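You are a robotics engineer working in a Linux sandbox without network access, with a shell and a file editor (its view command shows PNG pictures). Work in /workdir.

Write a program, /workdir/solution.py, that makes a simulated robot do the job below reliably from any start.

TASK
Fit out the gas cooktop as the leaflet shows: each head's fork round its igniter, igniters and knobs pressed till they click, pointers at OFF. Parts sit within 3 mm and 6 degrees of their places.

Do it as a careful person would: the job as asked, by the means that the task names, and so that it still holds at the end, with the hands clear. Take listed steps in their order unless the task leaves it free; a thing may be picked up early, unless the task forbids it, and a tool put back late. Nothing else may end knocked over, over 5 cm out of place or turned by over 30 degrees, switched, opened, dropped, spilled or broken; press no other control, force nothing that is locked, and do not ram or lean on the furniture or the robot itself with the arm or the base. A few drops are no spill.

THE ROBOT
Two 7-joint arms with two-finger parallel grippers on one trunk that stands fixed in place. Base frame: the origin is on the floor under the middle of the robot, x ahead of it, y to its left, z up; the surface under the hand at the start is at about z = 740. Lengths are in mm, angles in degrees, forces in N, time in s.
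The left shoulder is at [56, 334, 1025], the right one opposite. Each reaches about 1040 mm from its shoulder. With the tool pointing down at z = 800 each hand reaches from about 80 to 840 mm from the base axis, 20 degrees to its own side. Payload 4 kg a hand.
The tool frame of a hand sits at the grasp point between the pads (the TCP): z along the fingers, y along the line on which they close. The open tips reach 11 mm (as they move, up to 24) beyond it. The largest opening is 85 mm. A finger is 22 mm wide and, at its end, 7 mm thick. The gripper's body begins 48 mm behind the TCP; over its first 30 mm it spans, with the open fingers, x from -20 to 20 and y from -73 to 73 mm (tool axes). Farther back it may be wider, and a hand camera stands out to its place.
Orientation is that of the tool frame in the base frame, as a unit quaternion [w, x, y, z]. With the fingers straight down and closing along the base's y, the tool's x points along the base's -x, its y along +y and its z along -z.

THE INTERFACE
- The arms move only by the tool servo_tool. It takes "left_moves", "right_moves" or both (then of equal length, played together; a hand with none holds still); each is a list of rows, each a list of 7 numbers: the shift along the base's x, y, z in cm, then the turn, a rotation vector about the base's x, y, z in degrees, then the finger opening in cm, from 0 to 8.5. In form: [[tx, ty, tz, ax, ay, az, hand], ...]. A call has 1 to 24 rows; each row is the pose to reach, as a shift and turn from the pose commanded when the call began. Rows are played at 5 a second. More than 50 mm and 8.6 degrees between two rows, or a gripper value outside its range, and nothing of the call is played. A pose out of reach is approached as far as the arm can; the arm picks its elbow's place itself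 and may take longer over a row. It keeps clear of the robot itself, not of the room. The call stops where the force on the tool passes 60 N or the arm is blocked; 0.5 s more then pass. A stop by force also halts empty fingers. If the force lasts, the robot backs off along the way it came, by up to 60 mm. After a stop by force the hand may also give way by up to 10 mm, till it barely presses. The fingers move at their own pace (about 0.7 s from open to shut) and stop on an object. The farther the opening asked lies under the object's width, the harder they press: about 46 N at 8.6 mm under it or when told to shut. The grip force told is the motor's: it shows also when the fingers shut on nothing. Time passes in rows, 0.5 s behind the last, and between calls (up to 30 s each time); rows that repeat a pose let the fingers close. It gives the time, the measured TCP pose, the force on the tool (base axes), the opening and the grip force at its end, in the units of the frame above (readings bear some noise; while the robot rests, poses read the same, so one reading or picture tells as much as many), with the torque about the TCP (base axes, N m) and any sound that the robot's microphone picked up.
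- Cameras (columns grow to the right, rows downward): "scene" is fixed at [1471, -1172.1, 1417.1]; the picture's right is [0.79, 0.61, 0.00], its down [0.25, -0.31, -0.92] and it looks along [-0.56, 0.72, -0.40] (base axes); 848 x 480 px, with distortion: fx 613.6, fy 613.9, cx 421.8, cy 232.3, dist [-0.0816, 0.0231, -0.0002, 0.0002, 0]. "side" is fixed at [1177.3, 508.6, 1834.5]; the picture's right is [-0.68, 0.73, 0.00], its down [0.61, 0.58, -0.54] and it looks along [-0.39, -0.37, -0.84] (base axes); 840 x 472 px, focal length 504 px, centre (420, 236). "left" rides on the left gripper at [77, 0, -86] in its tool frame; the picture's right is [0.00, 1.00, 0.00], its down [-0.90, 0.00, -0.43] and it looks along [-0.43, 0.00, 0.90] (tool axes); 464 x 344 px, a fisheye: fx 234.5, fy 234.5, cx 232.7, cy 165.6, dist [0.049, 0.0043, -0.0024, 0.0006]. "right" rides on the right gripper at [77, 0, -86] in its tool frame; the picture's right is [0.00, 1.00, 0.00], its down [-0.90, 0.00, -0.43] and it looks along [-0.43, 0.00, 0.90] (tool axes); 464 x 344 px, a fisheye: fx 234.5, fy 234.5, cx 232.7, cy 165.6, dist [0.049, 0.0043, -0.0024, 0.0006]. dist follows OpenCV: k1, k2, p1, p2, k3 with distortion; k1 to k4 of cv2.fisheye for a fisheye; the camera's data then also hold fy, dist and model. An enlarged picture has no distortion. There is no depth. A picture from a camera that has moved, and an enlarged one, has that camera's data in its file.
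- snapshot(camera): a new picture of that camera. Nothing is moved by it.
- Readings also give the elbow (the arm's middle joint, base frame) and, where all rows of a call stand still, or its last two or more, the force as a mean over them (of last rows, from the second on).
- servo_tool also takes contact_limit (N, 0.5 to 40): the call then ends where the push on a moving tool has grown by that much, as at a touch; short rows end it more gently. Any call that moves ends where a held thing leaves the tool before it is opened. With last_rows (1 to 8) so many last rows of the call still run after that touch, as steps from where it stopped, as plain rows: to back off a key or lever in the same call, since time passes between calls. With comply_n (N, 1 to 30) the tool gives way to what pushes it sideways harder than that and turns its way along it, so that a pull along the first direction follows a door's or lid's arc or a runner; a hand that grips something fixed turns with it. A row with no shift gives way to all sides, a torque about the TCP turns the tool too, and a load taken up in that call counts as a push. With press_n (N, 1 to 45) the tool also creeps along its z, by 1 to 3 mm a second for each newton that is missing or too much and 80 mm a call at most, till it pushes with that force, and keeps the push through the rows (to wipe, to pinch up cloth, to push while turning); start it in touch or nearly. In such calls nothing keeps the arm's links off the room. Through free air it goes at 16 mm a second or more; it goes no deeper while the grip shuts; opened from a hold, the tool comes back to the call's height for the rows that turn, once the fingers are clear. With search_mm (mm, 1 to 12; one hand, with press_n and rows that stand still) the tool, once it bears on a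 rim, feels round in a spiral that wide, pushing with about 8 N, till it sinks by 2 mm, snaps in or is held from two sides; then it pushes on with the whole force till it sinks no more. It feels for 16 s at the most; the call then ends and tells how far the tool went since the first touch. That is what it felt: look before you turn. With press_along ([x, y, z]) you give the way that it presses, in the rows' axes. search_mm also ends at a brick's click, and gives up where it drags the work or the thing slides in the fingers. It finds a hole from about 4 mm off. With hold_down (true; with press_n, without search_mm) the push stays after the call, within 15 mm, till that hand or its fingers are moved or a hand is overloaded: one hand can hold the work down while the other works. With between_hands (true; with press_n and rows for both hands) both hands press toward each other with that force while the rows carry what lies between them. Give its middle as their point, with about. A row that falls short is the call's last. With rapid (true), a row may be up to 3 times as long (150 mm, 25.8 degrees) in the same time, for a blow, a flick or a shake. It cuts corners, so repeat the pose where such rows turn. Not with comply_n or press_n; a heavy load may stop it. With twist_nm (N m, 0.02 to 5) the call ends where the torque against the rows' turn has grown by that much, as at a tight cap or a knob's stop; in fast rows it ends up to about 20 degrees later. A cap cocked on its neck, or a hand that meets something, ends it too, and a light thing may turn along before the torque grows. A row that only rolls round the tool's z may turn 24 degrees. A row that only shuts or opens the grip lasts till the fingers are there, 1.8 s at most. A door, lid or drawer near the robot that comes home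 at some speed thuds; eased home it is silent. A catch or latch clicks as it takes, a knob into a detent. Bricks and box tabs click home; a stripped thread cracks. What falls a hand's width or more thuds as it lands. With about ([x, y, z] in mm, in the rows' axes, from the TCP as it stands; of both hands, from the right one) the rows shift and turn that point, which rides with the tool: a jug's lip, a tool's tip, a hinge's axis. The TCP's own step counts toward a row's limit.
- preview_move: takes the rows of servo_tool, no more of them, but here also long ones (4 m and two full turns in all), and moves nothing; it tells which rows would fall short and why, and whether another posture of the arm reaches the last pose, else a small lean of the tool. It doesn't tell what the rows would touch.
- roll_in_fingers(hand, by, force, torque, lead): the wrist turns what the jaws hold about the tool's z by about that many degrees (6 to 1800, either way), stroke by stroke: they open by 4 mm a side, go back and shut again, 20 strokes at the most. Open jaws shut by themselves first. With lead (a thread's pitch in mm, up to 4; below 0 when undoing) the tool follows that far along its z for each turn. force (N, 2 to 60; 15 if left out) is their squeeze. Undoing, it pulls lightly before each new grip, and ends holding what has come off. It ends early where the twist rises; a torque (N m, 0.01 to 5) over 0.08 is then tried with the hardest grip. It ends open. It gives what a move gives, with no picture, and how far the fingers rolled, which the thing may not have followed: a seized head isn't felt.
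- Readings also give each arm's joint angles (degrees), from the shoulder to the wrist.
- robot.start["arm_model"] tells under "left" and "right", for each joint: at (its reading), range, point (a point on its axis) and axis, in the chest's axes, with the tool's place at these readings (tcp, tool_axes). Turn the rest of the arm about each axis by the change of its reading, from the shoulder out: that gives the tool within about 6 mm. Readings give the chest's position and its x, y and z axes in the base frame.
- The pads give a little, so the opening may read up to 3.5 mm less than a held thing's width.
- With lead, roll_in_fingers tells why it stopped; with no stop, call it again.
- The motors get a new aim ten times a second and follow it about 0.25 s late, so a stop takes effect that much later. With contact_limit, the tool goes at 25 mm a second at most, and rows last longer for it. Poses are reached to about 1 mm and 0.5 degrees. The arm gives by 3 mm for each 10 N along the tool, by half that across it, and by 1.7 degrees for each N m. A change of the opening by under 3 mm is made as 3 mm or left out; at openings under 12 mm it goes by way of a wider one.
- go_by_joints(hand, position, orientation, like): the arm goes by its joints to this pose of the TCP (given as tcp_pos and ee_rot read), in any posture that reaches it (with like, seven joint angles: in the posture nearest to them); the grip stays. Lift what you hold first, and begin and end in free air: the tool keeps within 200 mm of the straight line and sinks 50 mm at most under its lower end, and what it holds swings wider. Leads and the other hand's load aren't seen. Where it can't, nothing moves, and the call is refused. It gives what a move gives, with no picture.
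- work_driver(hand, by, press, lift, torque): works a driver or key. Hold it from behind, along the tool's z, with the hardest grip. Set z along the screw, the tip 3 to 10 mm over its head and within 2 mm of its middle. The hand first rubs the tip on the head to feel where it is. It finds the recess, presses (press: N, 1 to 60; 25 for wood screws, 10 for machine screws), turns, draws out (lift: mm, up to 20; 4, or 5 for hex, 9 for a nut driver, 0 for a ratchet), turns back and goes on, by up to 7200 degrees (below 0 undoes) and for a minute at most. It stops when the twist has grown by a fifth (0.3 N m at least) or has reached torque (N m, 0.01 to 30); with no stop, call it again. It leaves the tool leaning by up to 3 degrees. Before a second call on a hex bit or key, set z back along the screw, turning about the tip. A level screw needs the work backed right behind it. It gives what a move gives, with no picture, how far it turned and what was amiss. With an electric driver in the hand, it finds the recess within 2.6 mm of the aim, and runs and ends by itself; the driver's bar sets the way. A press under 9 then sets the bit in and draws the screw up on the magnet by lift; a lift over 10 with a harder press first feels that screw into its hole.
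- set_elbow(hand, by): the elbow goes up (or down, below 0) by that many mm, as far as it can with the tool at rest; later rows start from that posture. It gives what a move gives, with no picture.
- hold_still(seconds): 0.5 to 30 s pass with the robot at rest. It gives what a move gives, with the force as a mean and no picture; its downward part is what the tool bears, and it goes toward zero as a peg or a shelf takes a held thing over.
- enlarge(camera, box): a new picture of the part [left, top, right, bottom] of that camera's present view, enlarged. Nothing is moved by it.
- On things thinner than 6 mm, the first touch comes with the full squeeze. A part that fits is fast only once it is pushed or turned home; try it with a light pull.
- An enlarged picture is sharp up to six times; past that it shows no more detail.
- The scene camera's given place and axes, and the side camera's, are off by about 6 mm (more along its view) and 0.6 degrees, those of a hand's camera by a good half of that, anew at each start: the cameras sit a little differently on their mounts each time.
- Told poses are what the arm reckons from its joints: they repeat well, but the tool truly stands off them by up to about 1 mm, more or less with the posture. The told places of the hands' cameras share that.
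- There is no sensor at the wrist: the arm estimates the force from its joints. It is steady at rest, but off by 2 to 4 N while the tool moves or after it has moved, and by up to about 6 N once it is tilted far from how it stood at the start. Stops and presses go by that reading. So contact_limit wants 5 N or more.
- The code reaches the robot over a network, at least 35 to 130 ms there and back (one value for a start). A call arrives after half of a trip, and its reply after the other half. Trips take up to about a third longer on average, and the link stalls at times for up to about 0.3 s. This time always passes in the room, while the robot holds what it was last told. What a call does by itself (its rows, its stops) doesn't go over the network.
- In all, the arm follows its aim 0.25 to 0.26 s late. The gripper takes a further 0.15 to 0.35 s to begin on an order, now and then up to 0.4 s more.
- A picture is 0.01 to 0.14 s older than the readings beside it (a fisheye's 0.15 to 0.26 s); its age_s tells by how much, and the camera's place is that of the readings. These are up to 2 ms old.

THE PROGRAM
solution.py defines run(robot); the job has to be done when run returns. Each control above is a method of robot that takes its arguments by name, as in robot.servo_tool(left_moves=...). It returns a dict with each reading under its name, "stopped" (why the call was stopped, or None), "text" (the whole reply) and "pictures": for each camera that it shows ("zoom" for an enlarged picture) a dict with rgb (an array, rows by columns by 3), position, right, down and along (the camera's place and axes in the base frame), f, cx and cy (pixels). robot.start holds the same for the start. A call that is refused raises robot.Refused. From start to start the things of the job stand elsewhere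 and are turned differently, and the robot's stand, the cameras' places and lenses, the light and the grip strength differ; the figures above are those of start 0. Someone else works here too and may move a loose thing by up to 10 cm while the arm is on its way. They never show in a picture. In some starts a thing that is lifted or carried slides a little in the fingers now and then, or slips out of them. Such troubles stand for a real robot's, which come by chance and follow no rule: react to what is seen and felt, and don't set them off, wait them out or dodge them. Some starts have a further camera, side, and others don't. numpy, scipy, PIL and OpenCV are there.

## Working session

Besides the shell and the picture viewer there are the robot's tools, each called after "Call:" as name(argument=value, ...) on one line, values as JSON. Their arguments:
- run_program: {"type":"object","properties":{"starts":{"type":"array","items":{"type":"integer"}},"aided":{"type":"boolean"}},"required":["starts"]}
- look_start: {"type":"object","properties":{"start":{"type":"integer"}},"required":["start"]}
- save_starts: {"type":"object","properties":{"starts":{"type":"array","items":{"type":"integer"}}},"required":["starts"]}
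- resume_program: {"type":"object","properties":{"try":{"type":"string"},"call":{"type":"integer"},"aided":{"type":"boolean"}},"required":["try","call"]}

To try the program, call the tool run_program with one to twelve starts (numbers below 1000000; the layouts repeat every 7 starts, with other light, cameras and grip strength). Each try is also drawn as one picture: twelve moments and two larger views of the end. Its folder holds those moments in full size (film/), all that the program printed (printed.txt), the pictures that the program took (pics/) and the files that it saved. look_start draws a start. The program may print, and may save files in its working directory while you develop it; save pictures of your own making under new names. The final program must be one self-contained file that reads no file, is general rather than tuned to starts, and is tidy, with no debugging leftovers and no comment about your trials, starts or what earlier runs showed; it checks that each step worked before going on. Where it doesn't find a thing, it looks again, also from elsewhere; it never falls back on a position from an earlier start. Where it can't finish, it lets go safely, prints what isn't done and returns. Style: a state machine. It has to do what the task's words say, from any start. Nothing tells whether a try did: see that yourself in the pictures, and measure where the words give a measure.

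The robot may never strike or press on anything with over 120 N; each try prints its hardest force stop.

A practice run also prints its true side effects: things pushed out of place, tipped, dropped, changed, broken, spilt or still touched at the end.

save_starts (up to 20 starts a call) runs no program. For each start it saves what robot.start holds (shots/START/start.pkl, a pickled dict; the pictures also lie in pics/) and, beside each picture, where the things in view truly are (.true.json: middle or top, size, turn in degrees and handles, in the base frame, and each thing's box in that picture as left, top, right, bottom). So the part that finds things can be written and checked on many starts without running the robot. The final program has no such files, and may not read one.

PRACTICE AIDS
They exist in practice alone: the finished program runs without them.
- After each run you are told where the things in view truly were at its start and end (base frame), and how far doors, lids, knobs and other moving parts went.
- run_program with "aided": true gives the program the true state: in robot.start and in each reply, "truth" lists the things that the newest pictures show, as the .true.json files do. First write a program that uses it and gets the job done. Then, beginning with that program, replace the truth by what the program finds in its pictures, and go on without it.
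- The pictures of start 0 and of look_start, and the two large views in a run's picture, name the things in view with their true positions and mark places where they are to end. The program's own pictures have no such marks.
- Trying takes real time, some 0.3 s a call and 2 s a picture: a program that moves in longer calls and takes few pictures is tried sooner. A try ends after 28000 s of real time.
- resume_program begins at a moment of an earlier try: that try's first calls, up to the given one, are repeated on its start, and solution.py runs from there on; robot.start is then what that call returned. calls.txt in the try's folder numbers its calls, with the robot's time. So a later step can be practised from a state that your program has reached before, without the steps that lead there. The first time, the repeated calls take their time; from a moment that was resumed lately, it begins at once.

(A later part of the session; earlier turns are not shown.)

```bash
cd /workdir && cat src/1_geometry.py src/4_arms.py
```

```text
import functools
import heapq
import itertools

import cv2
import numpy as np
from scipy import fft
from scipy.optimize import linear_sum_assignment
from scipy.spatial.transform import Rotation


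# ---------------------------------------------------------------- frames (mm, degrees)

def frame(position=(0, 0, 0), turn=(0, 0, 0)):
    """4x4 pose from a position and a rotation vector."""
    pose = np.eye(4)
    pose[:3, :3] = Rotation.from_rotvec(np.array(turn, float), degrees=True).as_matrix()
    pose[:3, 3] = position
    return pose


def level(x, y, z, yaw=0.0):
    return frame((x, y, z), (0, 0, yaw))


def inverse(pose):
    return np.linalg.inv(pose)


def apply(pose, points):
    """Points moved by a pose, or by each of a stack of poses."""
    turned = np.asarray(points, float) @ np.swapaxes(pose[..., :3, :3], -1, -2)
    return turned + (pose[:3, 3] if pose.ndim == 2 else pose[:, None, :3, 3])


def shifted(pose, shift):
    return frame(shift) @ pose


def raised(pose, height):
    return shifted(pose, (0, 0, height))


def turn_between(start, end):
    return Rotation.from_matrix(end[:3, :3] @ start[:3, :3].T).as_rotvec(degrees=True)


def blend(start, end, part):
    pose = frame(turn=turn_between(start, end) * part) @ start
    pose[:3, 3] = start[:3, 3] + (end[:3, 3] - start[:3, 3]) * part
    return pose


def yaw_of(pose):
    return np.degrees(np.arctan2(pose[1, 0] - pose[0, 1], pose[0, 0] + pose[1, 1]))


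def lean_of(pose):
    return np.degrees(np.arccos(np.clip(pose[2, 2], -1, 1)))


def wrap(angle, period=360.0):
    return (angle + period / 2) % period - period / 2


def upright(pose):
    return level(*pose[:3, 3], yaw_of(pose))


def apart(a, b):
    """Horizontal distance between two poses."""
    return np.linalg.norm(a[:2, 3] - b[:2, 3])


def alike(a, b, distance, angle):
    return np.linalg.norm((a - b)[:3, 3]) < distance and np.linalg.norm(turn_between(a, b)) < angle


def tool_pose(position, heading, tilt):
    """Fingers down with the camera toward `heading`, the tips leaning that way by `tilt`."""
    return level(*position, heading) @ frame(turn=(0, -tilt, 0)) @ frame(turn=(180, 0, 0))


def heading_of(tool):
    return np.degrees(np.arctan2(tool[..., 0, 1], -tool[..., 1, 1]))


def tilt_of(tool):
    return np.degrees(np.arctan2(tool[..., 2, 0], -tool[..., 2, 2]))


def eased(tools, part=1.0):
    """Tool poses with their tilt brought back into the usual range, or so much of the way."""
    change = (np.clip(tilt_of(tools), 0, 35) - tilt_of(tools)) * part
    tools = tools.copy()
    tools[..., :3, :3] @= Rotation.from_rotvec(np.multiply.outer(change, [0, 1, 0]), degrees=True).as_matrix()
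    return tools


def unit(v):
    return v / np.maximum(np.linalg.norm(v, axis=-1, keepdims=True), 1e-9)


# ---------------------------------------------------------------- shapes

class Shape:
    """A body in its own frame: solids that block the view and the hand, and the edges that show."""
    dark = False

    def __init__(self, name, **facts):
        self.name = name
        self.rings = np.zeros((0, 6))      # x, y, inner radius, outer radius, bottom, top
        self.boxes = np.zeros((0, 6))      # low corner, high corner
        self.edges = np.zeros((0, 10))     # point, direction, side it shows from, seen from all round
        self.flanks = []                   # round walls: radius and height at the lower and the upper end
        self.__dict__.update(facts)

    def marks(self):
        """More edges that may show on it, but are no good for finding it."""
        return Shape('marks')

    def ring(self, inner, outer, bottom, top, at=(0, 0)):
        self.rings = np.vstack([self.rings, [*at, inner, outer, bottom, top]])

    def box(self, a, b):
        self.boxes = np.vstack([self.boxes, [*np.minimum(a, b), *np.maximum(a, b)]])

    def add_edges(self, points, directions, facing, outline):
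        columns = [np.broadcast_to(c, (len(points), 3)) for c in (points, directions, facing)]
        self.edges = np.vstack([self.edges, np.hstack(columns + [np.full((len(points), 1), outline)])])

    def rim(self, radius, z, at=(0, 0), side=0, outline=False):
        """A level circle; side +1 or -1 if it shows only from outside or only from inside."""
        angles = np.linspace(0, 2 * np.pi, int(np.clip(radius * 2.5, 20, 72)), endpoint=False) + 0.07
        out = np.c_[np.cos(angles), np.sin(angles), 0 * angles]
        self.add_edges(out * radius + [*at, z], np.cross([0, 0, 1], out), out * side, outline)

    def line(self, a, b, step=3.0, facing=(0, 0, 0), outline=False):
        a, b = np.array(a, float), np.array(b, float)
        count = max(2, round(np.linalg.norm(b - a) / step))
        parts = (np.arange(count)[:, None] + 0.5) / count
        self.add_edges(a + (b - a) * parts, unit(b - a), np.array(facing, float), outline)

    def fourfold(self):
        """Repeat the boxes and edges in all four quarters."""
        boxes, edges = self.boxes, self.edges
        for yaw in (90, 180, 270):
            quarter = level(0, 0, 0, yaw)
            for box in boxes:
                self.box(*apply(quarter, box.reshape(2, 3)))
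            turned = apply(quarter, edges[:, :9].reshape(-1, 3)).reshape(-1, 9)
            self.edges = np.vstack([self.edges, np.c_[turned, edges[:, 9]]])

    def seen_from(self, eye):
        """The edges that show from a point; from the side or from below, also those of the flanks."""
        shown, distance = Shape(self.name, edges=self.edges), np.hypot(*eye[:2])
        for r0, z0, r1, z1 in self.flanks if eye[2] < distance else []:
            shown.rim(r0, z0)
            for side in (-1, 1) if distance > r0 else ():
                angle = np.arctan2(eye[1], eye[0]) + side * np.arccos(r0 / distance)
                out = np.array([np.cos(angle), np.sin(angle)])
                shown.line([*out * r0, z0 + 0.5], [*out * r1, z1 - 0.5], step=1)
        edges = shown.edges[((eye - shown.edges[:, :3]) * shown.edges[:, 6:9]).sum(1) >= 0]
        return edges[~self.hides(edges[:, :3], eye, -0.6)]

    def hides(self, points, eye, grow):
        """Which points lie behind the solids (grown by `grow`), as seen from `eye`."""
        rays = eye - points
        rays[np.abs(rays) < 1e-6] = 1e-6
        hidden = np.zeros(len(points), bool)
        if len(self.boxes):
            a = (self.boxes[:, None, :3] - grow - points) / rays
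            b = (self.boxes[:, None, 3:] + grow - points) / rays
            enter, leave = np.minimum(a, b).max(2), np.maximum(a, b).min(2)
            hidden |= (np.maximum(enter, 0) < np.minimum(leave, 1)).any(0)
        if len(self.rings):
            x, y, inner, outer, bottom, top = self.rings.T[:, :, None]
            a, b = (bottom - grow - points[:, 2]) / rays[:, 2], (top + grow - points[:, 2]) / rays[:, 2]
            enter, leave = np.maximum(np.minimum(a, b), 0), np.minimum(np.maximum(a, b), 1)
            x, y = points[:, 0] - x, points[:, 1] - y
            nearest = np.clip(-(x * rays[:, 0] + y * rays[:, 1]) / (rays[:, :2] ** 2).sum(1), enter, leave)
            radii = [np.hypot(x + t * rays[:, 0], y + t * rays[:, 1]) for t in (nearest, enter, leave)]
            solid = (radii[0] < outer + grow) & ((inner == 0) | (np.maximum(*radii[1:]) > inner - grow))
            hidden |= ((enter < leave) & solid).any(0)
        return hidden

    def gap(self, points):
        """How far points are beside the solids that reach up to them; negative inside or under one."""
        gap = np.full(len(points), np.inf)
        for box in self.boxes:
            beside = np.maximum(box[:2] - points[:, :2], points[:, :2] - box[3:5]).max(1)
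            gap = np.minimum(gap, np.where(points[:, 2] < box[5], beside, np.inf))
        for x, y, inner, outer, _, top in self.rings:
            radius = np.hypot(points[:, 0] - x, points[:, 1] - y)
            beside = np.maximum(radius - outer, inner - radius) if inner else radius - outer
            gap = np.minimum(gap, np.where(points[:, 2] < top, beside, np.inf))
        return gap

    def cloud(self, step):
        """Points over the solids; boxes larger than a finger's pad get them more thinly."""
        points = []
        for box in self.boxes:
            size = box[3:] - box[:3]
            counts = np.ceil(size / max(step, np.sort(size)[1] / 4)).astype(int)
            cells = np.array(list(np.ndindex(*counts + 1)))
            points.append(box[:3] + cells[((cells == 0) | (cells == counts)).any(1)] / counts * size)
        for x, y, _, radius, bottom, _ in self.rings:
            angles = np.arange(0, 2 * np.pi, step / max(radius, step))
            points.append(np.c_[x + radius * np.cos(angles), y + radius * np.sin(angles), bottom + 0 * angles])
        return np.vstack(points)

    def middle(self, pose):
        return apply(pose, (0, 0, self.height / 2))

    def bounds(self):
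        reach = self.rings[:, 3:4]
        low = np.vstack([self.boxes[:, :3], np.c_[self.rings[:, :2] - reach, self.rings[:, 4]]])
        high = np.vstack([self.boxes[:, 3:], np.c_[self.rings[:, :2] + reach, self.rings[:, 5]]])
        return low.min(0), high.max(0)


class Thing:
    """A shape at a pose in the base frame."""

    def __init__(self, shape, pose):
        self.shape, self.pose = shape, pose

    def hides(self, points, eye, grow):
        back = inverse(self.pose)
        return self.shape.hides(apply(back, points), apply(back, eye), grow)

    def gap(self, points):
        """Like Shape.gap, for points that are near; only in rough steps if the thing is tipped over."""
        gap = np.full(len(points), np.inf)
        low, high = self.shape.bounds
        corners = apply(self.pose, list(itertools.product(*zip(low, high))))
        (x0, y0, _), (x1, y1, top) = corners.min(0) - 20, corners.max(0) + [20, 20, 2]
        x, y, z = points.T
        near = (z < top) & (x > x0) & (x < x1) & (y > y0) & (y < y1)
        if lean_of(self.pose) < 20:
            gap[near] = self.shape.gap(apply(inverse(self.pose), points[near]))
            return gap
        for grow, value in ((9, 7), (5, 3), (1.3, 0)):
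            near[near] = self.hides(points[near], points[near] + [0, 0, 500], grow)
            gap[near] = value
        return gap


def clearance(clouds, things):
    """For each of a stack of point clouds, the least gap to any of the things."""
    points = clouds.reshape(-1, 3)
    gap = np.full(len(points), np.inf)
    for thing in things:
        np.minimum(gap, thing.gap(points), out=gap)
    return gap.reshape(clouds.shape[:2]).min(1)


# ---------------------------------------------------------------- arms

MOUNT = frame((77, 0, -85.5), (0, -25.5, 0)) @ level(0, 0, 0, 90)     # about where the camera sits on the tool
UPPER_ARM, FOREARM, WRIST = 421.0, 314.5, 309.5
LINK = 60.0         # the radius kept clear round the upper arm and the forearm
READY_JOINTS = [-3, 18, 15, 83, -8, 70, 18]     # at the home pose, with the elbow a little inboard
ROWS_PER_CALL = 24
DOWN = [0, 0, -1]


def leg(start, end, step):
    """Rows from one pose to another that begin and end gently, `step` mm apart at the most."""
    length = max(np.linalg.norm(end[:3, 3] - start[:3, 3]) / step, np.linalg.norm(turn_between(start, end)) / 5)
    count = max(int(np.ceil(1.5 * length)), 1)
    return [blend(start, end, part * part * (3 - 2 * part)) for part in np.arange(1, count + 1) / count]


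class Arm:
    """One arm with its gripper and its camera."""

    def __init__(self, robot, name, obstacles):
        self.robot, self.name, self.side, self.obstacles = robot, name, 1 if name == 'left' else -1, obstacles
        self.chest, self.lens = frame(robot.start['chest position']), robot.start['pictures'][name]
        self.model = {key: np.array(value) for key, value in robot.start['arm_model'][name].items()}
        self.shoulder = apply(self.chest, (58, self.side * 335, 0))
        self.opening, self.clicked, self.snags = 85.0, False, []
        self.read(robot.start)
        self.first_pose = self.pose
        self.mount = self.told_mount = shifted(MOUNT, apply(inverse(self.pose), self.lens['position']) - MOUNT[:3, 3])

    def read(self, reply):
        w, x, y, z = reply[self.name + '_ee_rot']
        self.pose = frame(reply[self.name + '_tcp_pos'], Rotation.from_quat([x, y, z, w]).as_rotvec(degrees=True))
        self.joints = np.array(reply[self.name + '_joint angles'])
        self.width = reply[self.name + '_gripper_width']
        self.squeeze = reply[self.name + '_grip_force']
        self.stopped = reply.get('stopped')
        self.clicked |= any(sound in str(reply.get('heard')) for sound in ('snap', 'click'))

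    def room(self, elbows, wrists):
        """How far the links keep clear of the obstacles, for stacks of elbow and wrist positions."""
        shares = np.linspace(0.2, 1, 5)[:, None, None]
        points = np.vstack([self.shoulder + (elbows - self.shoulder) * shares, elbows + (wrists - elbows) * shares])
        gaps = [thing.shape.gap(apply(inverse(thing.pose), points.reshape(-1, 3) - [0, 0, LINK]))
                for thing in self.obstacles if thing.pose is not None]
        return np.reshape(gaps, (-1, len(elbows))).min(0) - LINK

    def strain(self, poses):
        """How awkward each of a stack of tool poses is; infinite where the arm should not go.

        Poses like one at which something went wrong (a snag) count as more awkward."""
        line, heading = poses[:, :3, 3] - WRIST * poses[:, :3, 2] - self.shoulder, heading_of(poses)
        reach, along = np.linalg.norm(line, axis=1), unit(line)
        inward, swivel = unit(np.cross([0, 0, -self.side], along)), np.radians(8 + 0.18 * self.side * heading)[:, None]
        lift = np.cos(swivel) * np.cross(inward, along) * self.side + np.sin(swivel) * inward
        ahead = (UPPER_ARM ** 2 - FOREARM ** 2 + reach ** 2) / (2 * reach)
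        elbow = along * ahead[:, None] + lift * np.sqrt(np.maximum(UPPER_ARM ** 2 - ahead ** 2, 0))[:, None]
        bend = np.degrees(np.arccos(np.clip((unit(line - elbow) * poses[:, :3, 2]).sum(1), -1, 1)))
        twist = np.abs(wrap(heading - np.degrees(np.arctan2(line[:, 1], line[:, 0]))))
        room = self.room(self.shoulder + elbow, self.shoulder + line)
        excess = [(reach - 680) / 30, (reach - 710) / 5, (32 - bend) / 12, (17 - bend) / 6, twist / 70,
                  (twist - 110) / 15, (30 - room) / 15, (-self.side * poses[:, 1, 3] - 130) / 40]
        cost = (np.maximum(excess, 0) ** 2).sum(0)
        for snag in self.snags:
            parallel = (poses[:, :3, :3] * snag[:3, :3]).sum((1, 2)) > 2.9
            cost += 5 * parallel * (np.linalg.norm(poses[:, :2, 3] - snag[:2, 3], axis=1) < 30)
        return np.where((reach < 725) & (reach > 300) & (bend < 112) & (twist < 158) & (room > 0), cost, np.inf)

    def chain(self, joints):
        """At some joint angles: the tool's pose, a point on each joint's axis, and these axes."""
        pose, points, axes = self.chest, [], []
        for point, axis, turn in zip(self.model['point'], self.model['axis'], joints - self.model['at']):
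            points, axes = points + [apply(pose, point)], axes + [pose[:3, :3] @ axis]
            pose = pose @ frame(point, axis * turn) @ frame(-point)
        return pose @ inverse(self.chest) @ self.first_pose, np.array(points), np.array(axes)

    def can_follow(self, poses):
        """Rehearse a way, turning the joints as little as possible like the robot does.

        True if they stay within their ranges and the links keep clear, or no less so than now."""
        rows = [row for a, b in zip([self.pose, *poses], poses) for row in leg(a, b, 45)]
        joints, links = [self.joints], []
        for row in rows + rows[-1:] * 3:
            tool, points, axes = self.chain(joints[-1])
            slopes = np.c_[np.cross(axes, tool[:3, 3] - points) / 1000, axes]
            miss = np.r_[(row - tool)[:3, 3] / 1000, np.radians(turn_between(tool, row))]
            turn = slopes @ np.linalg.solve(slopes.T @ slopes + 1e-4 * np.eye(6), miss)
            joints, links = joints + [joints[-1] + np.degrees(turn)], links + [points[[3, 5]]]
        room, (low, high) = self.room(*np.swapaxes(links, 0, 1)), self.model['range'].T
        return (alike(tool, rows[-1], 5, 3) and room.min() > min(room[0] - 3, 0)
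                and (np.min(joints, 0) > low - 3).all() and (np.max(joints, 0) < high + 3).all())

    def servo(self, poses, **options):
        """Play poses as rows; False if the robot stopped on the way."""
        origin = self.pose
        for first in range(0, len(poses), ROWS_PER_CALL):
            batch = poses[first:first + ROWS_PER_CALL]
            rows = [np.r_[(pose - origin)[:3, 3] / 10, turn_between(origin, pose), self.opening / 10].tolist()
                    for pose in batch]
            self.read(self.robot.servo_tool(**{self.name + '_moves': rows}, **options))
            if self.stopped:
                return False
            origin = batch[-1]
        return True

    def follow(self, poses, step=45.0):
        """Straight legs through the poses, then a short rest; True if the hand arrived."""
        rows, last = [], self.pose
        for pose in poses:
            more = leg(last, pose, step)
            if rows and len(rows) + len(more) + 3 > ROWS_PER_CALL:
                if not self.servo(rows):
                    return False
                rows = []
            rows, last = rows + more, pose
        return self.servo(rows + [last] * 3) and alike(self.pose, last, 6, 4)

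    def lower(self, pose, heights):
        """Come down over a pose in steps, each of which takes out the error of the one before."""
        return all(self.follow([raised(pose, height)], 25) for height in heights)

    def feel(self, pose, step, limit=8):
        """Go slowly to a pose, or as far as a touch; True if it got there."""
        count = int(np.ceil(np.linalg.norm((pose - self.pose)[:3, 3]) / step))
        rows = [blend(self.pose, pose, part) for part in np.arange(1, count + 1) / count]
        return self.servo(rows + [pose], contact_limit=limit)

    def grip(self, opening):
        self.opening = min(opening, 85.0)
        self.servo([self.pose])

    def press(self, force):
        """Push straight down, giving way to the sides, and ease off again."""
        self.servo([self.pose] * 8, press_n=force, press_along=DOWN, comply_n=2)
        self.ease_off()

    def probe(self):
        """Feel round for the way in, from a rim."""
        self.servo([self.pose] * 3, press_n=10, press_along=DOWN, search_mm=4)
        self.ease_off()

    def ease_off(self):
        if not self.stopped:
            self.servo([self.pose] * 5, press_n=3, press_along=DOWN, comply_n=2)

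    def stroke(self, shift):
        """Draw the finger tips sideways over what they touch, pressing on it lightly."""
        self.servo(leg(self.pose, shifted(self.pose, shift), 4) + [shifted(self.pose, shift)] * 3,
                   press_n=6, press_along=DOWN)

    def unfold(self, pose):
        """Go by the joints into the working posture, with the camera in front; True if that was reached.

        The upper arm is stood upright first, so that the elbow does not swing out to the side."""
        self.follow([raised(self.pose, max(pose[2, 3] + 20 - self.pose[2, 3], 0))])
        erect, turned = tool_pose(self.shoulder + [FOREARM, 0, UPPER_ARM - WRIST], 0, 0), float(self.joints[0])
        for goal, joints in ((erect, [turned, 0, turned, 90, 0, 90, 0]), (pose, READY_JOINTS)):
            x, y, z, w = Rotation.from_matrix(goal[:3, :3]).as_quat().tolist()
            self.read(self.robot.go_by_joints(hand=self.name, position=goal[:3, 3].tolist(),
                                              orientation=[w, x, y, z], like=joints))
            if self.stopped:
                return False
        self.read(self.robot.hold_still(seconds=0.5))
        return alike(self.pose, pose, 6, 4)

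    def picture(self, box):
        picture = self.robot.enlarge(camera=self.name, box=[int(edge) for edge in box])['pictures']['zoom']
        axes = np.transpose([picture['right'], picture['down'], picture['along']])
        told = frame(picture['position'], Rotation.from_matrix(axes).as_rotvec(degrees=True))
        self.pose = told @ inverse(self.told_mount)
        return View(picture, self.pose @ self.mount, Thing(hand_shape(self.width), self.pose))

    def look(self, centre, radius):
        """A list with an enlarged picture of a ball in space; empty if its middle is out of view."""
        local = apply(inverse(self.pose @ self.mount), centre)
        angle, focal = np.arccos(unit(local)[2]), self.lens['f']
        pixel = [self.lens['cx'], self.lens['cy']] + unit(local[:2]) * focal * angle * (1 + 0.05 * angle ** 2)
        half = max(1.1 * focal * np.arcsin(min(radius / np.linalg.norm(local), 0.55)), 36)
        size = self.lens['rgb'].shape[1::-1]
        if (pixel < 0).any() or (pixel > size).any():
            return []
        return [self.picture([*np.maximum(pixel - half, 0), *np.minimum(pixel + half, size)])]

    def calibrate(self):
        """Find where the camera really sits from the open pads in its picture."""
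        self.mount = self.told_mount
        views = [self.picture(box) for box in ([90, 180, 210, 300], [255, 180, 375, 300])]
        pads = views[0].hand
        for view in views:
            view.hand = None
        choose(pads, views, [pads.pose @ frame(d) for d in itertools.product(spread(12, 2), repeat=3)], 1.2)
        fit(pads, views, (4, 4, 4, 0.01, 0.01, 0.01), axes=pads.pose, windows=(2, 1.2))
        quality = fit(pads, views, (4, 4, 4, 0.35, 0.35, 0.35), axes=pads.pose, windows=(0.8, 0.5))
        self.mount = inverse(pads.pose) @ views[0].camera
        return quality > 0.7
```

```bash
cd /workdir && cat t46.py | head -60; cat src/2_shapes.py src/5_planner.py
```

```text
import sys; sys.argv=['x']
exec(open('vw.py').read().split("if __name__")[0])
import collections
C=[c for c in pickle.load(open('/tmp/heads.pkl','rb')) if c['state'] in('grasp','carry','align') and c['axes'] is not None]
def scores(thing,view,poses,blur):
    edges=view.edges(thing); points=apply(poses,edges[:,:3]); normals=view.normals(points,edges[:,3:6]@np.swapaxes(poses[:,:3,:3],1,2))
    return (sample(view.field(round(max(blur*np.median(view.scale(points[0])),.5),1)),view.project(points))*doubled(normals)).sum((1,2))
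R=collections.defaultdict(list); Y=spread(12,1)
for c in C:
    v=view(dict(pics=[c['pic']]),0); P=c['after']@level(0,0,0,wrap(c['yaw']-yaw_of(c['after'])))
    for d in (0,-5,4):
        for blur in (.3,.6):
            t=Thing(SH[c['name']],P@level(0,0,0,d)); poses=around(t.pose,0,1,12,1); s=scores(t,v,poses,blur)
            for pen in (0,.02,.04,.07):
                t.pose=poses[np.argmax(s*(1-pen*np.minimum(np.abs(Y)/2,1)))]; fit(t,[v],(1,.4,1.5,1,2,2),axes=c['axes'],windows=(.9,.6))
                R[c['state']=='grasp',blur,pen,d!=0].append(abs(wrap(yaw_of(t.pose)-c['yaw']))>2.2)
for g in (True,False):
    for blur in (.3,.6): print('grasp' if g else 'later',blur,' | '.join('%.2f: %.2f %.2f'%(p,np.mean(R[g,blur,p,False]),np.mean(R[g,blur,p,True])) for p in (0,.02,.04,.07)))
# Parts have their origin in the middle of their underside; +y is the fork's or the pointer's side.
# symmetry: the turn after which a part is the same again (5 for round ones); size: its radius;
# top: radius and height of a spot on its upper face; width: what the jaws close on;
# low: how near to its underside the finger tips go; grips: (x, heading) of the places to take it by;
# turns: in how many steps round its axis these repeat; bands: heights at which to take it when it has fallen;
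# leans: how it may lean when it is let go, and still come to stand.

PLATE = 46.0
BURNERS = {'large': (-105, 75, 31), 'medium': (105, 110, 26), 'small': (105, -90, 21)}   # x, y, radius
PLAY = 9.0          # how much wider than a part the jaws open
SPINDLES = [(-171, -160), (-109, -160), (-47, -160)]


class Part(Shape):
    symmetry, grips, turns, bands, leans = 5, [(0, 0)], 72, [], (0, 30, 55, 72)

    def hull(self):
        """Points on which it may rest, whichever way up."""
        return np.vstack([self.cloud(4), self.edges[::2, :3]])


def cooktop_shape():
    """Origin in the middle of the plate's top; +y is its back, where the OFF marks lie."""
    s = Shape('cooktop')
    s.box((-220, -220, -4), (220, 220, 0))
    s.box(*BODY.bounds)
    for z in (0, -4):
        s.marks.line((220, -210, z), (220, 210, z), step=4)
    s.marks.fourfold()
    for x, y, r in BURNERS.values():
        s.ring(0, r + 3, 0, 8, (x, y))
        s.ring(0, 8, 8, 13.7, (x, y))
        s.rim(r + 29.9, 0, (x, y), outline=True)
        s.rim(r + 2, 8, (x, y))
        s.rim(6.5, 13.7, (x, y))
        s.rim(3.2, 13.7, (x, y))
        socket = (x, y + r + 12)
        s.ring(4.5, 7.5, 0, 8.5, socket)
        for radius, z in ((4.3, 8.2), (5.6, 9.5), (7.5, 8.7)):
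            s.rim(radius, z, socket)
        for dx, dy in itertools.product((-85.5, 85.5), repeat=2):
            cup = (x + dx, y + dy)
            s.ring(8, 10.5, 0, 4, cup)
            for radius, z, side in ((10.3, 0, 1), (10.4, 3.3, -1), (6.1, 0, -1), (6.2, 1.9, 1)):
                s.rim(radius, z, cup, side)
    for spindle in SPINDLES:
        s.ring(0, 3, 0, 17.5, spindle)
        s.rim(2, 18, spindle)
        s.rim(3, 17, spindle)
        s.rim(3, 0, spindle, side=1)
    return s


def igniter_shape():
    s = Part('igniter', top=(3, 28), size=6.1, height=33, width=12.4, low=10,
             bands=[12, 19, 23], leans=[0])
    s.ring(0, 4, 0, 7)
    s.ring(0, 6.1, 7, 27)
    s.ring(0, 1.3, 27, 32.3)
    s.rim(4.7, 28.2)
    s.rim(6.2, 26.7, outline=True)
    s.rim(6.2, 7.3, side=1)
    s.rim(1.2, 32.3)
    s.flanks = [(3.9, 0.3, 4, 7), (6.1, 7.3, 6.1, 26.7), (1.2, 28.2, 1.2, 32.3)]
    return s


def head_shape(size):
    r = BURNERS[size][2]
    s = Part(size + ' head', size=r + 17, height=12, width=2 * r, low=1.5,
             symmetry=360, bands=[6, 10.5])
    s.ring(r - 6, r, 0, 12)
    s.ring(8.9, r - 6, 0, 5.2)
    s.rim(r - 0.5, 12, outline=True)
    s.rim(r - 5, 12, outline=True)
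    s.rim(8.9, 5.2, outline=True)
    s.flanks = [(r, 0, r, 12), (8.9, 0, 8.9, 5.2)]
    for side in (-1, 1):
        s.box((side * 8.4, r - 4, 0), (side * 11.4, r + 17, 4.5))
        for x in (9, 10.9):
            s.line((side * x, r + 1, 4.5), (side * x, r + 16, 4.5), step=1.5)
            s.line((side * x, r + 1, 0), (side * x, r + 16, 0), step=1.5, facing=(side * np.sign(x - 10), 0, -1))
    return s


def flame_ring_shape():
    s = Part('flame ring', size=31, height=14, width=62, low=5.5, bands=[10])
    s.ring(25, 31, 5, 14)
    s.ring(20, 23.5, 0, 7.5)
    s.rim(30.4, 14, outline=True)
    s.rim(26, 14, outline=True)
    s.rim(19.9, 7.5, outline=True)
    s.rim(23.4, 7.7)
    s.flanks = [(31, 5, 31, 14), (23.5, 0, 23.5, 5)]
    return s


def cap_shape(size):
    r = BURNERS[size][2] + 2
    s = Part(size + ' cap', dark=True, top=(r / 2, 13), size=r, height=13, width=2 * r, low=3, bands=[8])
    s.ring(0, r - 9, 0, 5)
    s.ring(0, r - 0.1, 5, 11.5)
    s.ring(0, r - 1.5, 11.5, 13)
    s.rim(r - 1.5, 13)
    s.rim(r - 0.1, 11.4, outline=True)
    s.rim(r - 0.1, 6.6, side=1)
    s.flanks = [(r - 0.1, 6.6, r - 0.1, 11.4), (r - 9, 0, r - 9, 5)]
    return s


def knob_shape():
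    s = Part('knob', top=(10, 25), size=19, height=25, width=35.5, low=2.5, symmetry=360,
             grips=[(0, 22.5)], turns=8, bands=[9, 18], leans=(0, 25))
    s.ring(0, 19, 0, 13.5)
    s.ring(0, 17.5, 13.5, 23.3)
    s.ring(0, 16, 23.3, 25)
    s.rim(16, 25, outline=True)
    for radius, z in ((17.5, 23.4), (17.5, 14), (19, 0)):
        s.rim(radius, z, side=1)
    for x in (-1.4, 1.4):
        s.line((x, 3.5, 25), (x, 15, 25), step=1)
    s.flanks = [(19, 0, 17.5, 14), (17.5, 14, 17.5, 23.4)]
    return s


def grate_shape():
    s = Part('grate', dark=True, top=(55, 52), size=128, height=52, width=8, low=39, symmetry=90,
             grips=[(37, 0), (37, 180)], turns=4)
    s.box((26, -4, 41.5), (84, 4, 52))
    s.box((77, -4, 28), (90, 4, 45))
    s.box((81, -90, 22.5), (90, 90, 28.5))
    s.box((81.5, 81.5, 0), (89.5, 89.5, 23))
    for side in (-1, 1):
        s.line((27, side * 4, 52), (81, side * 4, 52), step=4, outline=True)
        s.line((35, side * 4, 41.5), (72, side * 4, 41.5), step=4, facing=(0, side, 0))
        for sign in (-1, 1):
            x = 85.5 + sign * 4.6
            s.line((x, side * 8, 28.5), (x, side * 78, 28.5), step=6, facing=(-sign, 0, 0), outline=True)
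            s.line((x, side * 8, 22.7), (x, side * 78, 22.7), step=6, facing=(sign, 0, 0))
    s.line((26, -3, 52), (26, 3, 52), step=2)
    s.fourfold()
    return s


def wok_ring_shape():
    s = Part('wok ring', dark=True, top=(56, 24), size=58, height=24, width=8, low=8.5, symmetry=90,
             grips=[(54, 90), (54, -90)])
    inner = [(51.5, 6), (44, 27.5), (27.5, 44), (6, 51.5)]
    outer = [(57.7, 6.5), (49.3, 30.7), (30.7, 49.3), (6.5, 57.7)]
    for side, corners in ((-1, inner), (1, outer)):
        for a, b in zip(corners, corners[1:]):
            s.line((*a, 0), (*b, 0), facing=(side * (b[1] - a[1]), side * (a[0] - b[0]), 0))
        radius = corners[0][0] + side * 0.5
        s.line((radius, -4.5, 6.3), (radius, 4.5, 6.3), step=1.5, facing=(side, 0, 0))
    s.fourfold()
    s.ring(51, 58, 6.3, 21.3)
    s.ring(54, 58, 21.3, 24)
    s.rim(58, 24, outline=True)
    s.rim(51, 21.3, outline=True)
    s.flanks = [(58, 6.3, 58, 24)]
    return s


def rack_shape():
    s = Shape('rack', size=71, height=14, symmetry=180)
    for side in (-1, 1):
        s.box((-68, side * 4.5, 0), (68, side * 16, 14))
        for near, far in ((4.5, 40.5), (49.5, 68)):
            s.box((side * near, -16, 0), (side * far, 16, 14))
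        s.line((-67, side * 16, 14), (67, side * 16, 14), step=6, outline=True)
        s.line((side * 68, -15, 14), (side * 68, 15, 14), step=2, outline=True)
    for x in (-45, 0, 45):
        s.marks.rim(4.4, 14, (x, 0))
    return s


def leaflet_shape():
    """The sheet on its stand; origin in the middle of its lower edge, from which it leans toward +y."""
    s = Shape('leaflet')
    for z in range(0, 260, 26):
        s.box((-216, z * 0.577 - 8, z), (216, 200, z + 26))
    s.line((-210, -5, 0), (210, -5, 0), step=12, facing=(0, -0.5, -0.87))
    for side in (-1, 1):
        s.line((side * 210, -5, 0), (side * 210, 143.5, 257), step=6, facing=(side, 0, 0))
    return s


def posts_shape():
    """Room beside the shoulders, in the base frame, that the elbows keep out of: the bench has a post there."""
    s = Shape('posts')
    for side in (-1, 1):
        s.ring(0, 85, 0, 2000, (65, side * 545))
    return s


def tip_reach(opening):
    """How far the finger tips stand beyond the TCP."""
    return np.sqrt(57.5 ** 2 - (opening / 2 - 5.7) ** 2) - 33


def hand_shape(opening):
    """The gripper in its tool frame; its edges are those of the pads' sides that face the camera."""
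    s = Shape('hand')
    half, tip = opening / 2, tip_reach(opening)
    for side in (-1, 1):
        s.box((-11, side * half, tip - 37.5), (11, side * (half + 7), tip))
        s.box((-8, side * (half + 7), tip - 45), (8, side * (half + 13), tip - 9))
        s.box((-14, side * (half + 3), tip - 55), (14, side * (half + 26), tip - 43))
        s.box((-20, side * min(half, half / 2 + 6), -80), (20, side * (half + 32), tip - 48))
        for y in (1.46, 6.54):
            s.line((11, side * (half + y), tip - 33), (11, side * (half + y), tip - 5), step=2)
        for x, z in ((9.54, tip - 1.46), (11, tip - 37.5)):
            s.line((x, side * (half + 2), z), (x, side * (half + 5.5), z), step=0.7)
        s.line((-5, side * half, tip), (5, side * half, tip), step=1.5)
        s.line((-11, side * half, tip - 25), (-11, side * half, tip - 6), step=2)
    s.box((-30, -42, -150), (30, 42, -70))
    return s


def hand_cloud(width):
    """Points over the hand, its camera and the wrist: open round `width`, as deep as when shut on it."""
    s = hand_shape(width + PLAY)
    s.box((30, -35, -135), (102, 35, -72))
    s.box((-48, -48, -350), (48, 48, -150))
    return s.cloud(4.0) + [0, 0, tip_reach(width) - tip_reach(width + PLAY)]


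TABLE = Shape('table', boxes=np.array([[-2000.0, -2000, -100, 2000, 2000, 0]]))
BODY = Shape('cooktop body', boxes=np.array([[-200, -200, -PLATE, 200, 200, 0]]))
COOKTOP, RACK, LEAFLET, POSTS = cooktop_shape(), rack_shape(), leaflet_shape(), posts_shape()
IGNITER, FLAME_RING, KNOB = igniter_shape(), flame_ring_shape(), knob_shape()
GRATE, WOK_RING = grate_shape(), wok_ring_shape()
HEADS = {size: head_shape(size) for size in BURNERS}
CAPS = {size: cap_shape(size) for size in BURNERS}


def rivals(shape):
    """The parts that could be mistaken for this one."""
    kinds = [*HEADS.values(), FLAME_RING], CAPS.values()
    return [rival for kind in kinds if shape in kind for rival in kind if rival is not shape]



# ---------------------------------------------------------------- planning

TILTS = np.arange(0, 36, 5)
LOOK = 70.0         # how far over a part the hand looks at it
TIPS = 5.0          # the opening at which the two finger tips are used as one


def tool_costs(arms, tools, cloud, things):
    """What it costs each arm to come straight down to each of a stack of tool poses: [arm, pose]."""
    slope, tilt = np.degrees(np.arcsin(np.abs(tools[:, 2, 1]).clip(0, 1))), tilt_of(tools)
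    costs = np.full((len(arms), len(tools)), np.inf)
    sound = (slope < 26) & (tilt > -37) & (tilt < 83)
    if sound.any():
        tools, high = tools[sound], raised(tools[sound], LOOK)
        tilting = [eased(high, part) for part in np.linspace(0, 1, 6)]
        strains = np.array([(arm.strain(tools) + np.max([arm.strain(p) for p in tilting], 0)) / 2 for arm in arms])
        for batch in np.array_split(np.flatnonzero(np.isfinite(strains).any(0)), 1 + len(tools) // 500):
            clouds = apply(tools[batch], cloud)
            over = clouds[..., 2] - clouds[..., 2].min(1, keepdims=True)
            clouds[..., 2] -= np.minimum(0.3 * over, 8) + 0.5
            gap = clearance(clouds, things)
            strains[:, batch] += np.where(gap > 1, np.maximum(10 - gap, 0) ** 2 / 16, np.inf)
        costs[:, sound] = strains + (slope[sound] / 8) ** 2 + ((tilt[sound] - tilt_of(tilting[-1])) / 25) ** 2
    return costs


class Grasps:
    """The ways to take a standing part, as tool poses in its frame: [turn about its axis, grip and tilt]."""

    def __init__(self, shape):
        self.cloud = hand_cloud(shape.width)
        corner = frame((11, 0, -tip_reach(shape.width)))
        ways = [level(x, 0, shape.low, heading) @ tool_pose((0.18 * tilt - 11, 0, 0), 0, tilt) @ corner
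                for x, heading in shape.grips for tilt in TILTS]
        self.poses = np.array([[level(0, 0, 0, turn * 360 / shape.turns) @ way for way in ways]
                               for turn in range(shape.turns)])
        own = clearance(apply(self.poses.reshape(-1, 4, 4), self.cloud) - [0, 0, 4], [Thing(shape, np.eye(4))])
        tilts = np.tile(((TILTS - 12) / 16) ** 2, len(shape.grips))
        self.own = np.where(own.reshape(shape.turns, -1) > 1.2, tilts, np.inf)

    def costs(self, arms, pose, things):
        """The cost of each grasp of the part at this pose among these things: [arm, turn, way]."""
        costs = tool_costs(arms, (pose @ self.poses).reshape(-1, 4, 4), self.cloud, things)
        return costs.reshape(len(arms), *self.own.shape) + self.own / 2


def pairings(pick, place):
    """The best grasp for both ends of a move, for each turn of the part at its end: costs and indices."""
    total = np.array([pick + np.roll(place, -turn, axis=1) for turn in range(pick.shape[1])])
    total = total.reshape(len(total), -1)
    return total.min(1), np.transpose(np.unravel_index(total.argmin(1), pick.shape))


def turning(arm, start, end):
    """Two ways for the hand from one pose to another, tilted as usual on the way and never turning round the back:
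    the direct one, and one that keeps farther from the robot."""
    ends = np.array([start, end])
    first, last = [[] if alike(pose, eased(pose), 1, 5) else [eased(pose)] for pose in ends]
    bearings = np.degrees(np.arctan2(*(ends[:, :3, 3] - arm.shoulder).T[1::-1]))
    headings = bearings + wrap(heading_of(ends) - bearings)
    middle = tool_pose(ends[:, :3, 3].mean(0), headings.mean(), tilt_of(eased(ends)).mean())
    direct = [middle] if np.ptp(headings) > 150 else []
    return [[start, *first, *by, *last, end] for by in (direct, [shifted(middle, (80, 0, 0))])]


def can_visit(arm, *tools):
    """Whether an arm can come down to these tool poses, one after another."""
    way = [arm.pose]
    for tool in tools:
        way += [*turning(arm, way[-1], raised(tool, LOOK))[0], tool, raised(tool, LOOK)]
    return arm.can_follow(way)


class Holds:
    """The ways to take a part that lies anyhow: tool poses in its frame, each with some spins about its axis."""

    def __init__(self, part, arms, things):
        self.part, self.arms, self.things, self.cloud = part, arms, things, hand_cloud(part.shape.width)
        self.lean = lean_of(part.pose)
        slope = part.pose[2 if 3 < self.lean < 170 else 1]
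        self.downhill = np.degrees(np.arctan2(-slope[1], -slope[0]))
        self.poses = np.array([level(0, 0, z, self.downhill + turn) @ tool_pose((0, 0, 0), 0, tilt)
                               @ frame((across, 0, depth - tip_reach(part.shape.width)))
                               for turn in (0, 180) for z in part.shape.bands for tilt in range(-180, 180, 10)
                               for across, depth in ((0, 8), (0, 4), (-7, 3.5), (7, 3.5))])
        self.spins = [level(0, 0, 0, spin) for spin in (spread(24, 8) if 25 < self.lean < 155 else range(0, 360, 20))]

    def sound(self, pose, wanted, spin):
        """Those of the wanted holds in which the hand is tilted within bounds and clear of the part."""
        tools = pose @ spin @ self.poses
        sound = wanted & (np.abs(tilt_of(tools) - 23) < 60)
        sound[sound] = clearance(apply(tools[sound], self.cloud), [Thing(self.part.shape, pose)]) > 1.2
        return sound

    def costs(self, poses, wanted=True, spin=np.eye(4)):
        """[pose, arm, hold] for poses of the part that differ only in their place and their turn about the vertical."""
        sound, costs = self.sound(poses[0], wanted, spin), np.full((len(poses), len(self.arms), len(self.poses)), np.inf)
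        for row, pose in zip(costs, poses):
            row[:, sound] = tool_costs(self.arms, pose @ spin @ self.poses[sound], self.cloud, self.things)
        return costs

    def as_it_lies(self):
        return np.vstack([spin @ self.poses[self.sound(self.part.pose, True, spin)] for spin in self.spins])


def plan_righting(holds, spots):
    """How to stand a fallen part up on one of the spots, or else lay it so that this can be done next.

    Returns the cost, the arm, the grasp and the pose in which the part is let go; None if there is no way."""
    part, arms, grasps, shape = holds.part, holds.arms, holds.poses, holds.part.shape

    def set_down(lean):
        attitude = frame(turn=(0, lean, 0)) @ level(0, 0, 0, -holds.downhill)
        attitude = shifted(attitude, -np.r_[shape.middle(attitude)[:2], apply(attitude, shape.hull)[:, 2].min()])
        return [spot @ level(0, 0, 0, yaw) @ attitude for spot in spots for yaw in range(0, 360, 30)]

    def standing(wanted):
        return np.vstack([holds.costs(set_down(lean), wanted) + lean / 12 for lean in leans])

    def first_possible(total, ends):
        """The cheapest choice that stands a rehearsal."""
        while np.isfinite(total.min()):
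            end, arm, grasp = np.unravel_index(total.argmin(), total.shape)
            spin = holds.spins[picks[:, arm, grasp].argmin()]
            tools = part.pose @ spin @ grasps[grasp], ends[end] @ grasps[grasp]
            if can_visit(arms[arm], *tools):
                return total.min(), arms[arm], spin @ grasps[grasp], ends[end] @ inverse(spin)
            parallel = (grasps[:, :3, :3] * grasps[grasp, :3, :3]).sum((1, 2)) > 2.99
            total[end if can_visit(arms[arm], tools[0]) else slice(None), arm, parallel] = np.inf

    leans = shape.leans if holds.lean > 25 else [0]
    picks = np.vstack([holds.costs([part.pose], spin=spin) for spin in holds.spins])
    pick = picks.min(0)
    plan = first_possible(pick + standing(np.isfinite(pick).any(0)), [pose for lean in leans for pose in set_down(lean)])
    if plan or holds.lean < 25 or not np.isfinite(pick.min()):
        return plan
    ends = set_down(90)
    lying = holds.costs(ends)
    onward = (lying + standing(np.isfinite(lying).any((0, 1))).min(0)).min((1, 2))
    onward[[apart(end, part.pose) < 30 and end[:3, 2] @ part.pose[:3, 2] > 0.9 for end in ends]] = np.inf
    return first_possible(pick + lying + onward[:, None, None], ends)


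def ways_out(part, grasps, arms, things):
    """The first legs of ways along which a part could slide to where it can be taken, the nearest first."""
    hull, middle = apply(part.pose, part.shape.hull) + [0, 0, 3], part.shape.middle(part.pose)
    tools, cloud = part.pose @ grasps[::1 + len(grasps) // 250], hand_cloud(part.shape.width)
    cooktop = next(thing for thing in things if thing.shape is COOKTOP)
    below = hull[:, 2].max() < cooktop.pose[2, 3]
    cells = np.array([*itertools.product(spread(176, 4), spread(176, 4), [0])])
    if not below:
        cells = cells[np.abs(apply(inverse(cooktop.pose), middle + cells)).max(1) < 205]
    for thing in things:
        wall, points = [Thing(BODY, thing.pose) if thing is cooktop and below else thing], hull[::1 + len(hull) // 100]
        cells = cells[clearance(points + cells[:, None], wall) >= min(clearance(points[None], wall)[0], 0) - 3]
    free, queue = set(map(tuple, cells)), [(0, [(0, 0, 0)])]
    while queue:
        length, way = heapq.heappop(queue)
        end = np.array(way[-1])
        if (length > 8 and not (end % 12).any() and clearance(hull[None] + end, [cooktop])[0] > (1 if below else -4)
                and tool_costs(arms, shifted(tools, end), cloud, things).min() < 14):
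            yield from (np.array(way[:count][-1]) for count in (13, 7, 4))
        for step in itertools.product((-4, 0, 4), (-4, 0, 4), [0]):
            if tuple(end + step) in free:
                free.remove(tuple(end + step))
                heapq.heappush(queue, (length + np.linalg.norm(step), way + [tuple(end + step)]))


def stroke_for(part, shift):
    """How the finger tips must go to shift a part: an igniter on its side rolls, half as far as they go."""
    if part.shape is not IGNITER or lean_of(part.pose) < 45:
        return shift * 1.2
    across = unit(np.cross(part.pose[:3, 2], DOWN))
    shift = shift * min(1.2, 12 / max(abs(shift @ across), 1))
    return shift + across * (shift @ across)


def plan_drag(part, grasps, arms, things):
    """How to draw a part toward room for one of its grasps: the cost, the arm, its pose and its stroke, or None."""
    hull, middle = apply(part.pose, part.shape.hull), part.shape.middle(part.pose)
    tops = hull[hull[:, 2] > hull[:, 2].max() - 2.5]
    tops = tops[::1 + len(tops) // 12]
    tops = np.vstack([tops + 3 * unit((middle - tops) * [1, 1, 0]), [*middle[:2], hull[:, 2].max()]])
    ways, cloud = [(0, -8), (0, 0), (0, 8), (15, 10), (30, 10)], hand_cloud(TIPS - PLAY)
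    tools = np.array([tool_pose(top, heading, tilt) @ frame((across, 0, -tip_reach(TIPS)))
                      for top in tops for heading in range(-105, 106, 15) for tilt, across in ways])
    at_start = tool_costs(arms, tools, cloud, things) + tilt_of(tools) / 5
    for shift in itertools.islice(ways_out(part, grasps, arms, things), 45 if np.isfinite(at_start.min()) else 0):
        stroke = stroke_for(part, shift)
        costs = at_start + tool_costs(arms, shifted(tools, stroke), cloud, things)
        for arm, tool in zip(*np.unravel_index(np.argsort(costs, None)[:5], costs.shape)):
            if np.isfinite(costs[arm, tool]) and can_visit(arms[arm], tools[tool]):
                return costs[arm, tool], arms[arm], tools[tool], stroke


def plan_views(spot, distance, count, arms, things):
    """An arm, and tool poses from which its camera sees a spot from different sides, with little in the way."""
    ring = spot + np.array([level(0, 0, 0, yaw)[:3, 0] * distance / 12 for yaw in range(0, 360, 45)])
    aims = [MOUNT @ frame(turn=(up, 0, 0)) @ frame(turn=(0, aside, 0)) @ frame((0, 0, distance * farther))
            for up, farther in ((10, 1), (22, 1), (22, 1.4)) for aside in (-18, 0, 18)]
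    tools = np.array([tool_pose(spot, heading, tilt) @ frame(-aim[:3, 3])
                      for heading in range(-75, 76, 25) for tilt in (0, 12, 24, 35, 48) for aim in aims])
    eyes = (tools @ MOUNT)[:, :3, 3]
    hidden = np.array([np.any([thing.hides(ring, eye, 0) for thing in things], 0).mean() for eye in eyes])
    sides, far = unit(eyes - spot), np.linalg.norm(eyes - spot, axis=1) / distance - 1
    costs = tool_costs(arms, raised(tools, -15), hand_cloud(85 - PLAY), things)
    plans = []
    for arm, cost in zip(arms, costs + 12 * hidden + 4 * (1 - sides[:, 2]) + 10 * far):
        total, poses = 0, []
        for _ in range(count):
            total, best = total + min(cost.min(), 99), cost.argmin()
            poses += [tools[best]] if np.isfinite(cost[best]) else []
            cost = cost + np.interp(np.linalg.norm(sides - sides[best], axis=1), (0.1, 0.11, 0.38), (np.inf, 40, 0))
        plans.append((total, arm, poses))
    return min(plans, key=lambda plan: plan[0])[1:]


def route(arm, end, cloud, things):
    """The lowest way for an arm to a tool pose that keeps the cloud clear: up, across and down; None if none."""
    def clear(a, b):
        count = 2 + int(max(np.linalg.norm((b - a)[:3, 3]) / 10, np.linalg.norm(turn_between(a, b)) / 4))
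        poses = np.array([blend(a, b, part) for part in np.linspace(0, 1, count)])
        return clearance(apply(poses, cloud) - [0, 0, 14], things).min() > 10

    def at(pose, height):
        return raised(pose, max(height - pose[2, 3], 0))

    lowest = min(arm.pose[2, 3], end[2, 3])
    for height, turns in itertools.product(lowest + np.arange(0, 345, 15), turning(arm, arm.pose, end)):
        corners = [at(corner, height) for corner in turns]
        if all(clear(a, b) for a, b in zip(corners, corners[1:])):
            stops = [arm.pose, *corners, end]
            way = [b for a, b in zip(stops, stops[1:]) if not np.allclose(a, b)] or [end]
            if arm.can_follow(way):
                return way
```

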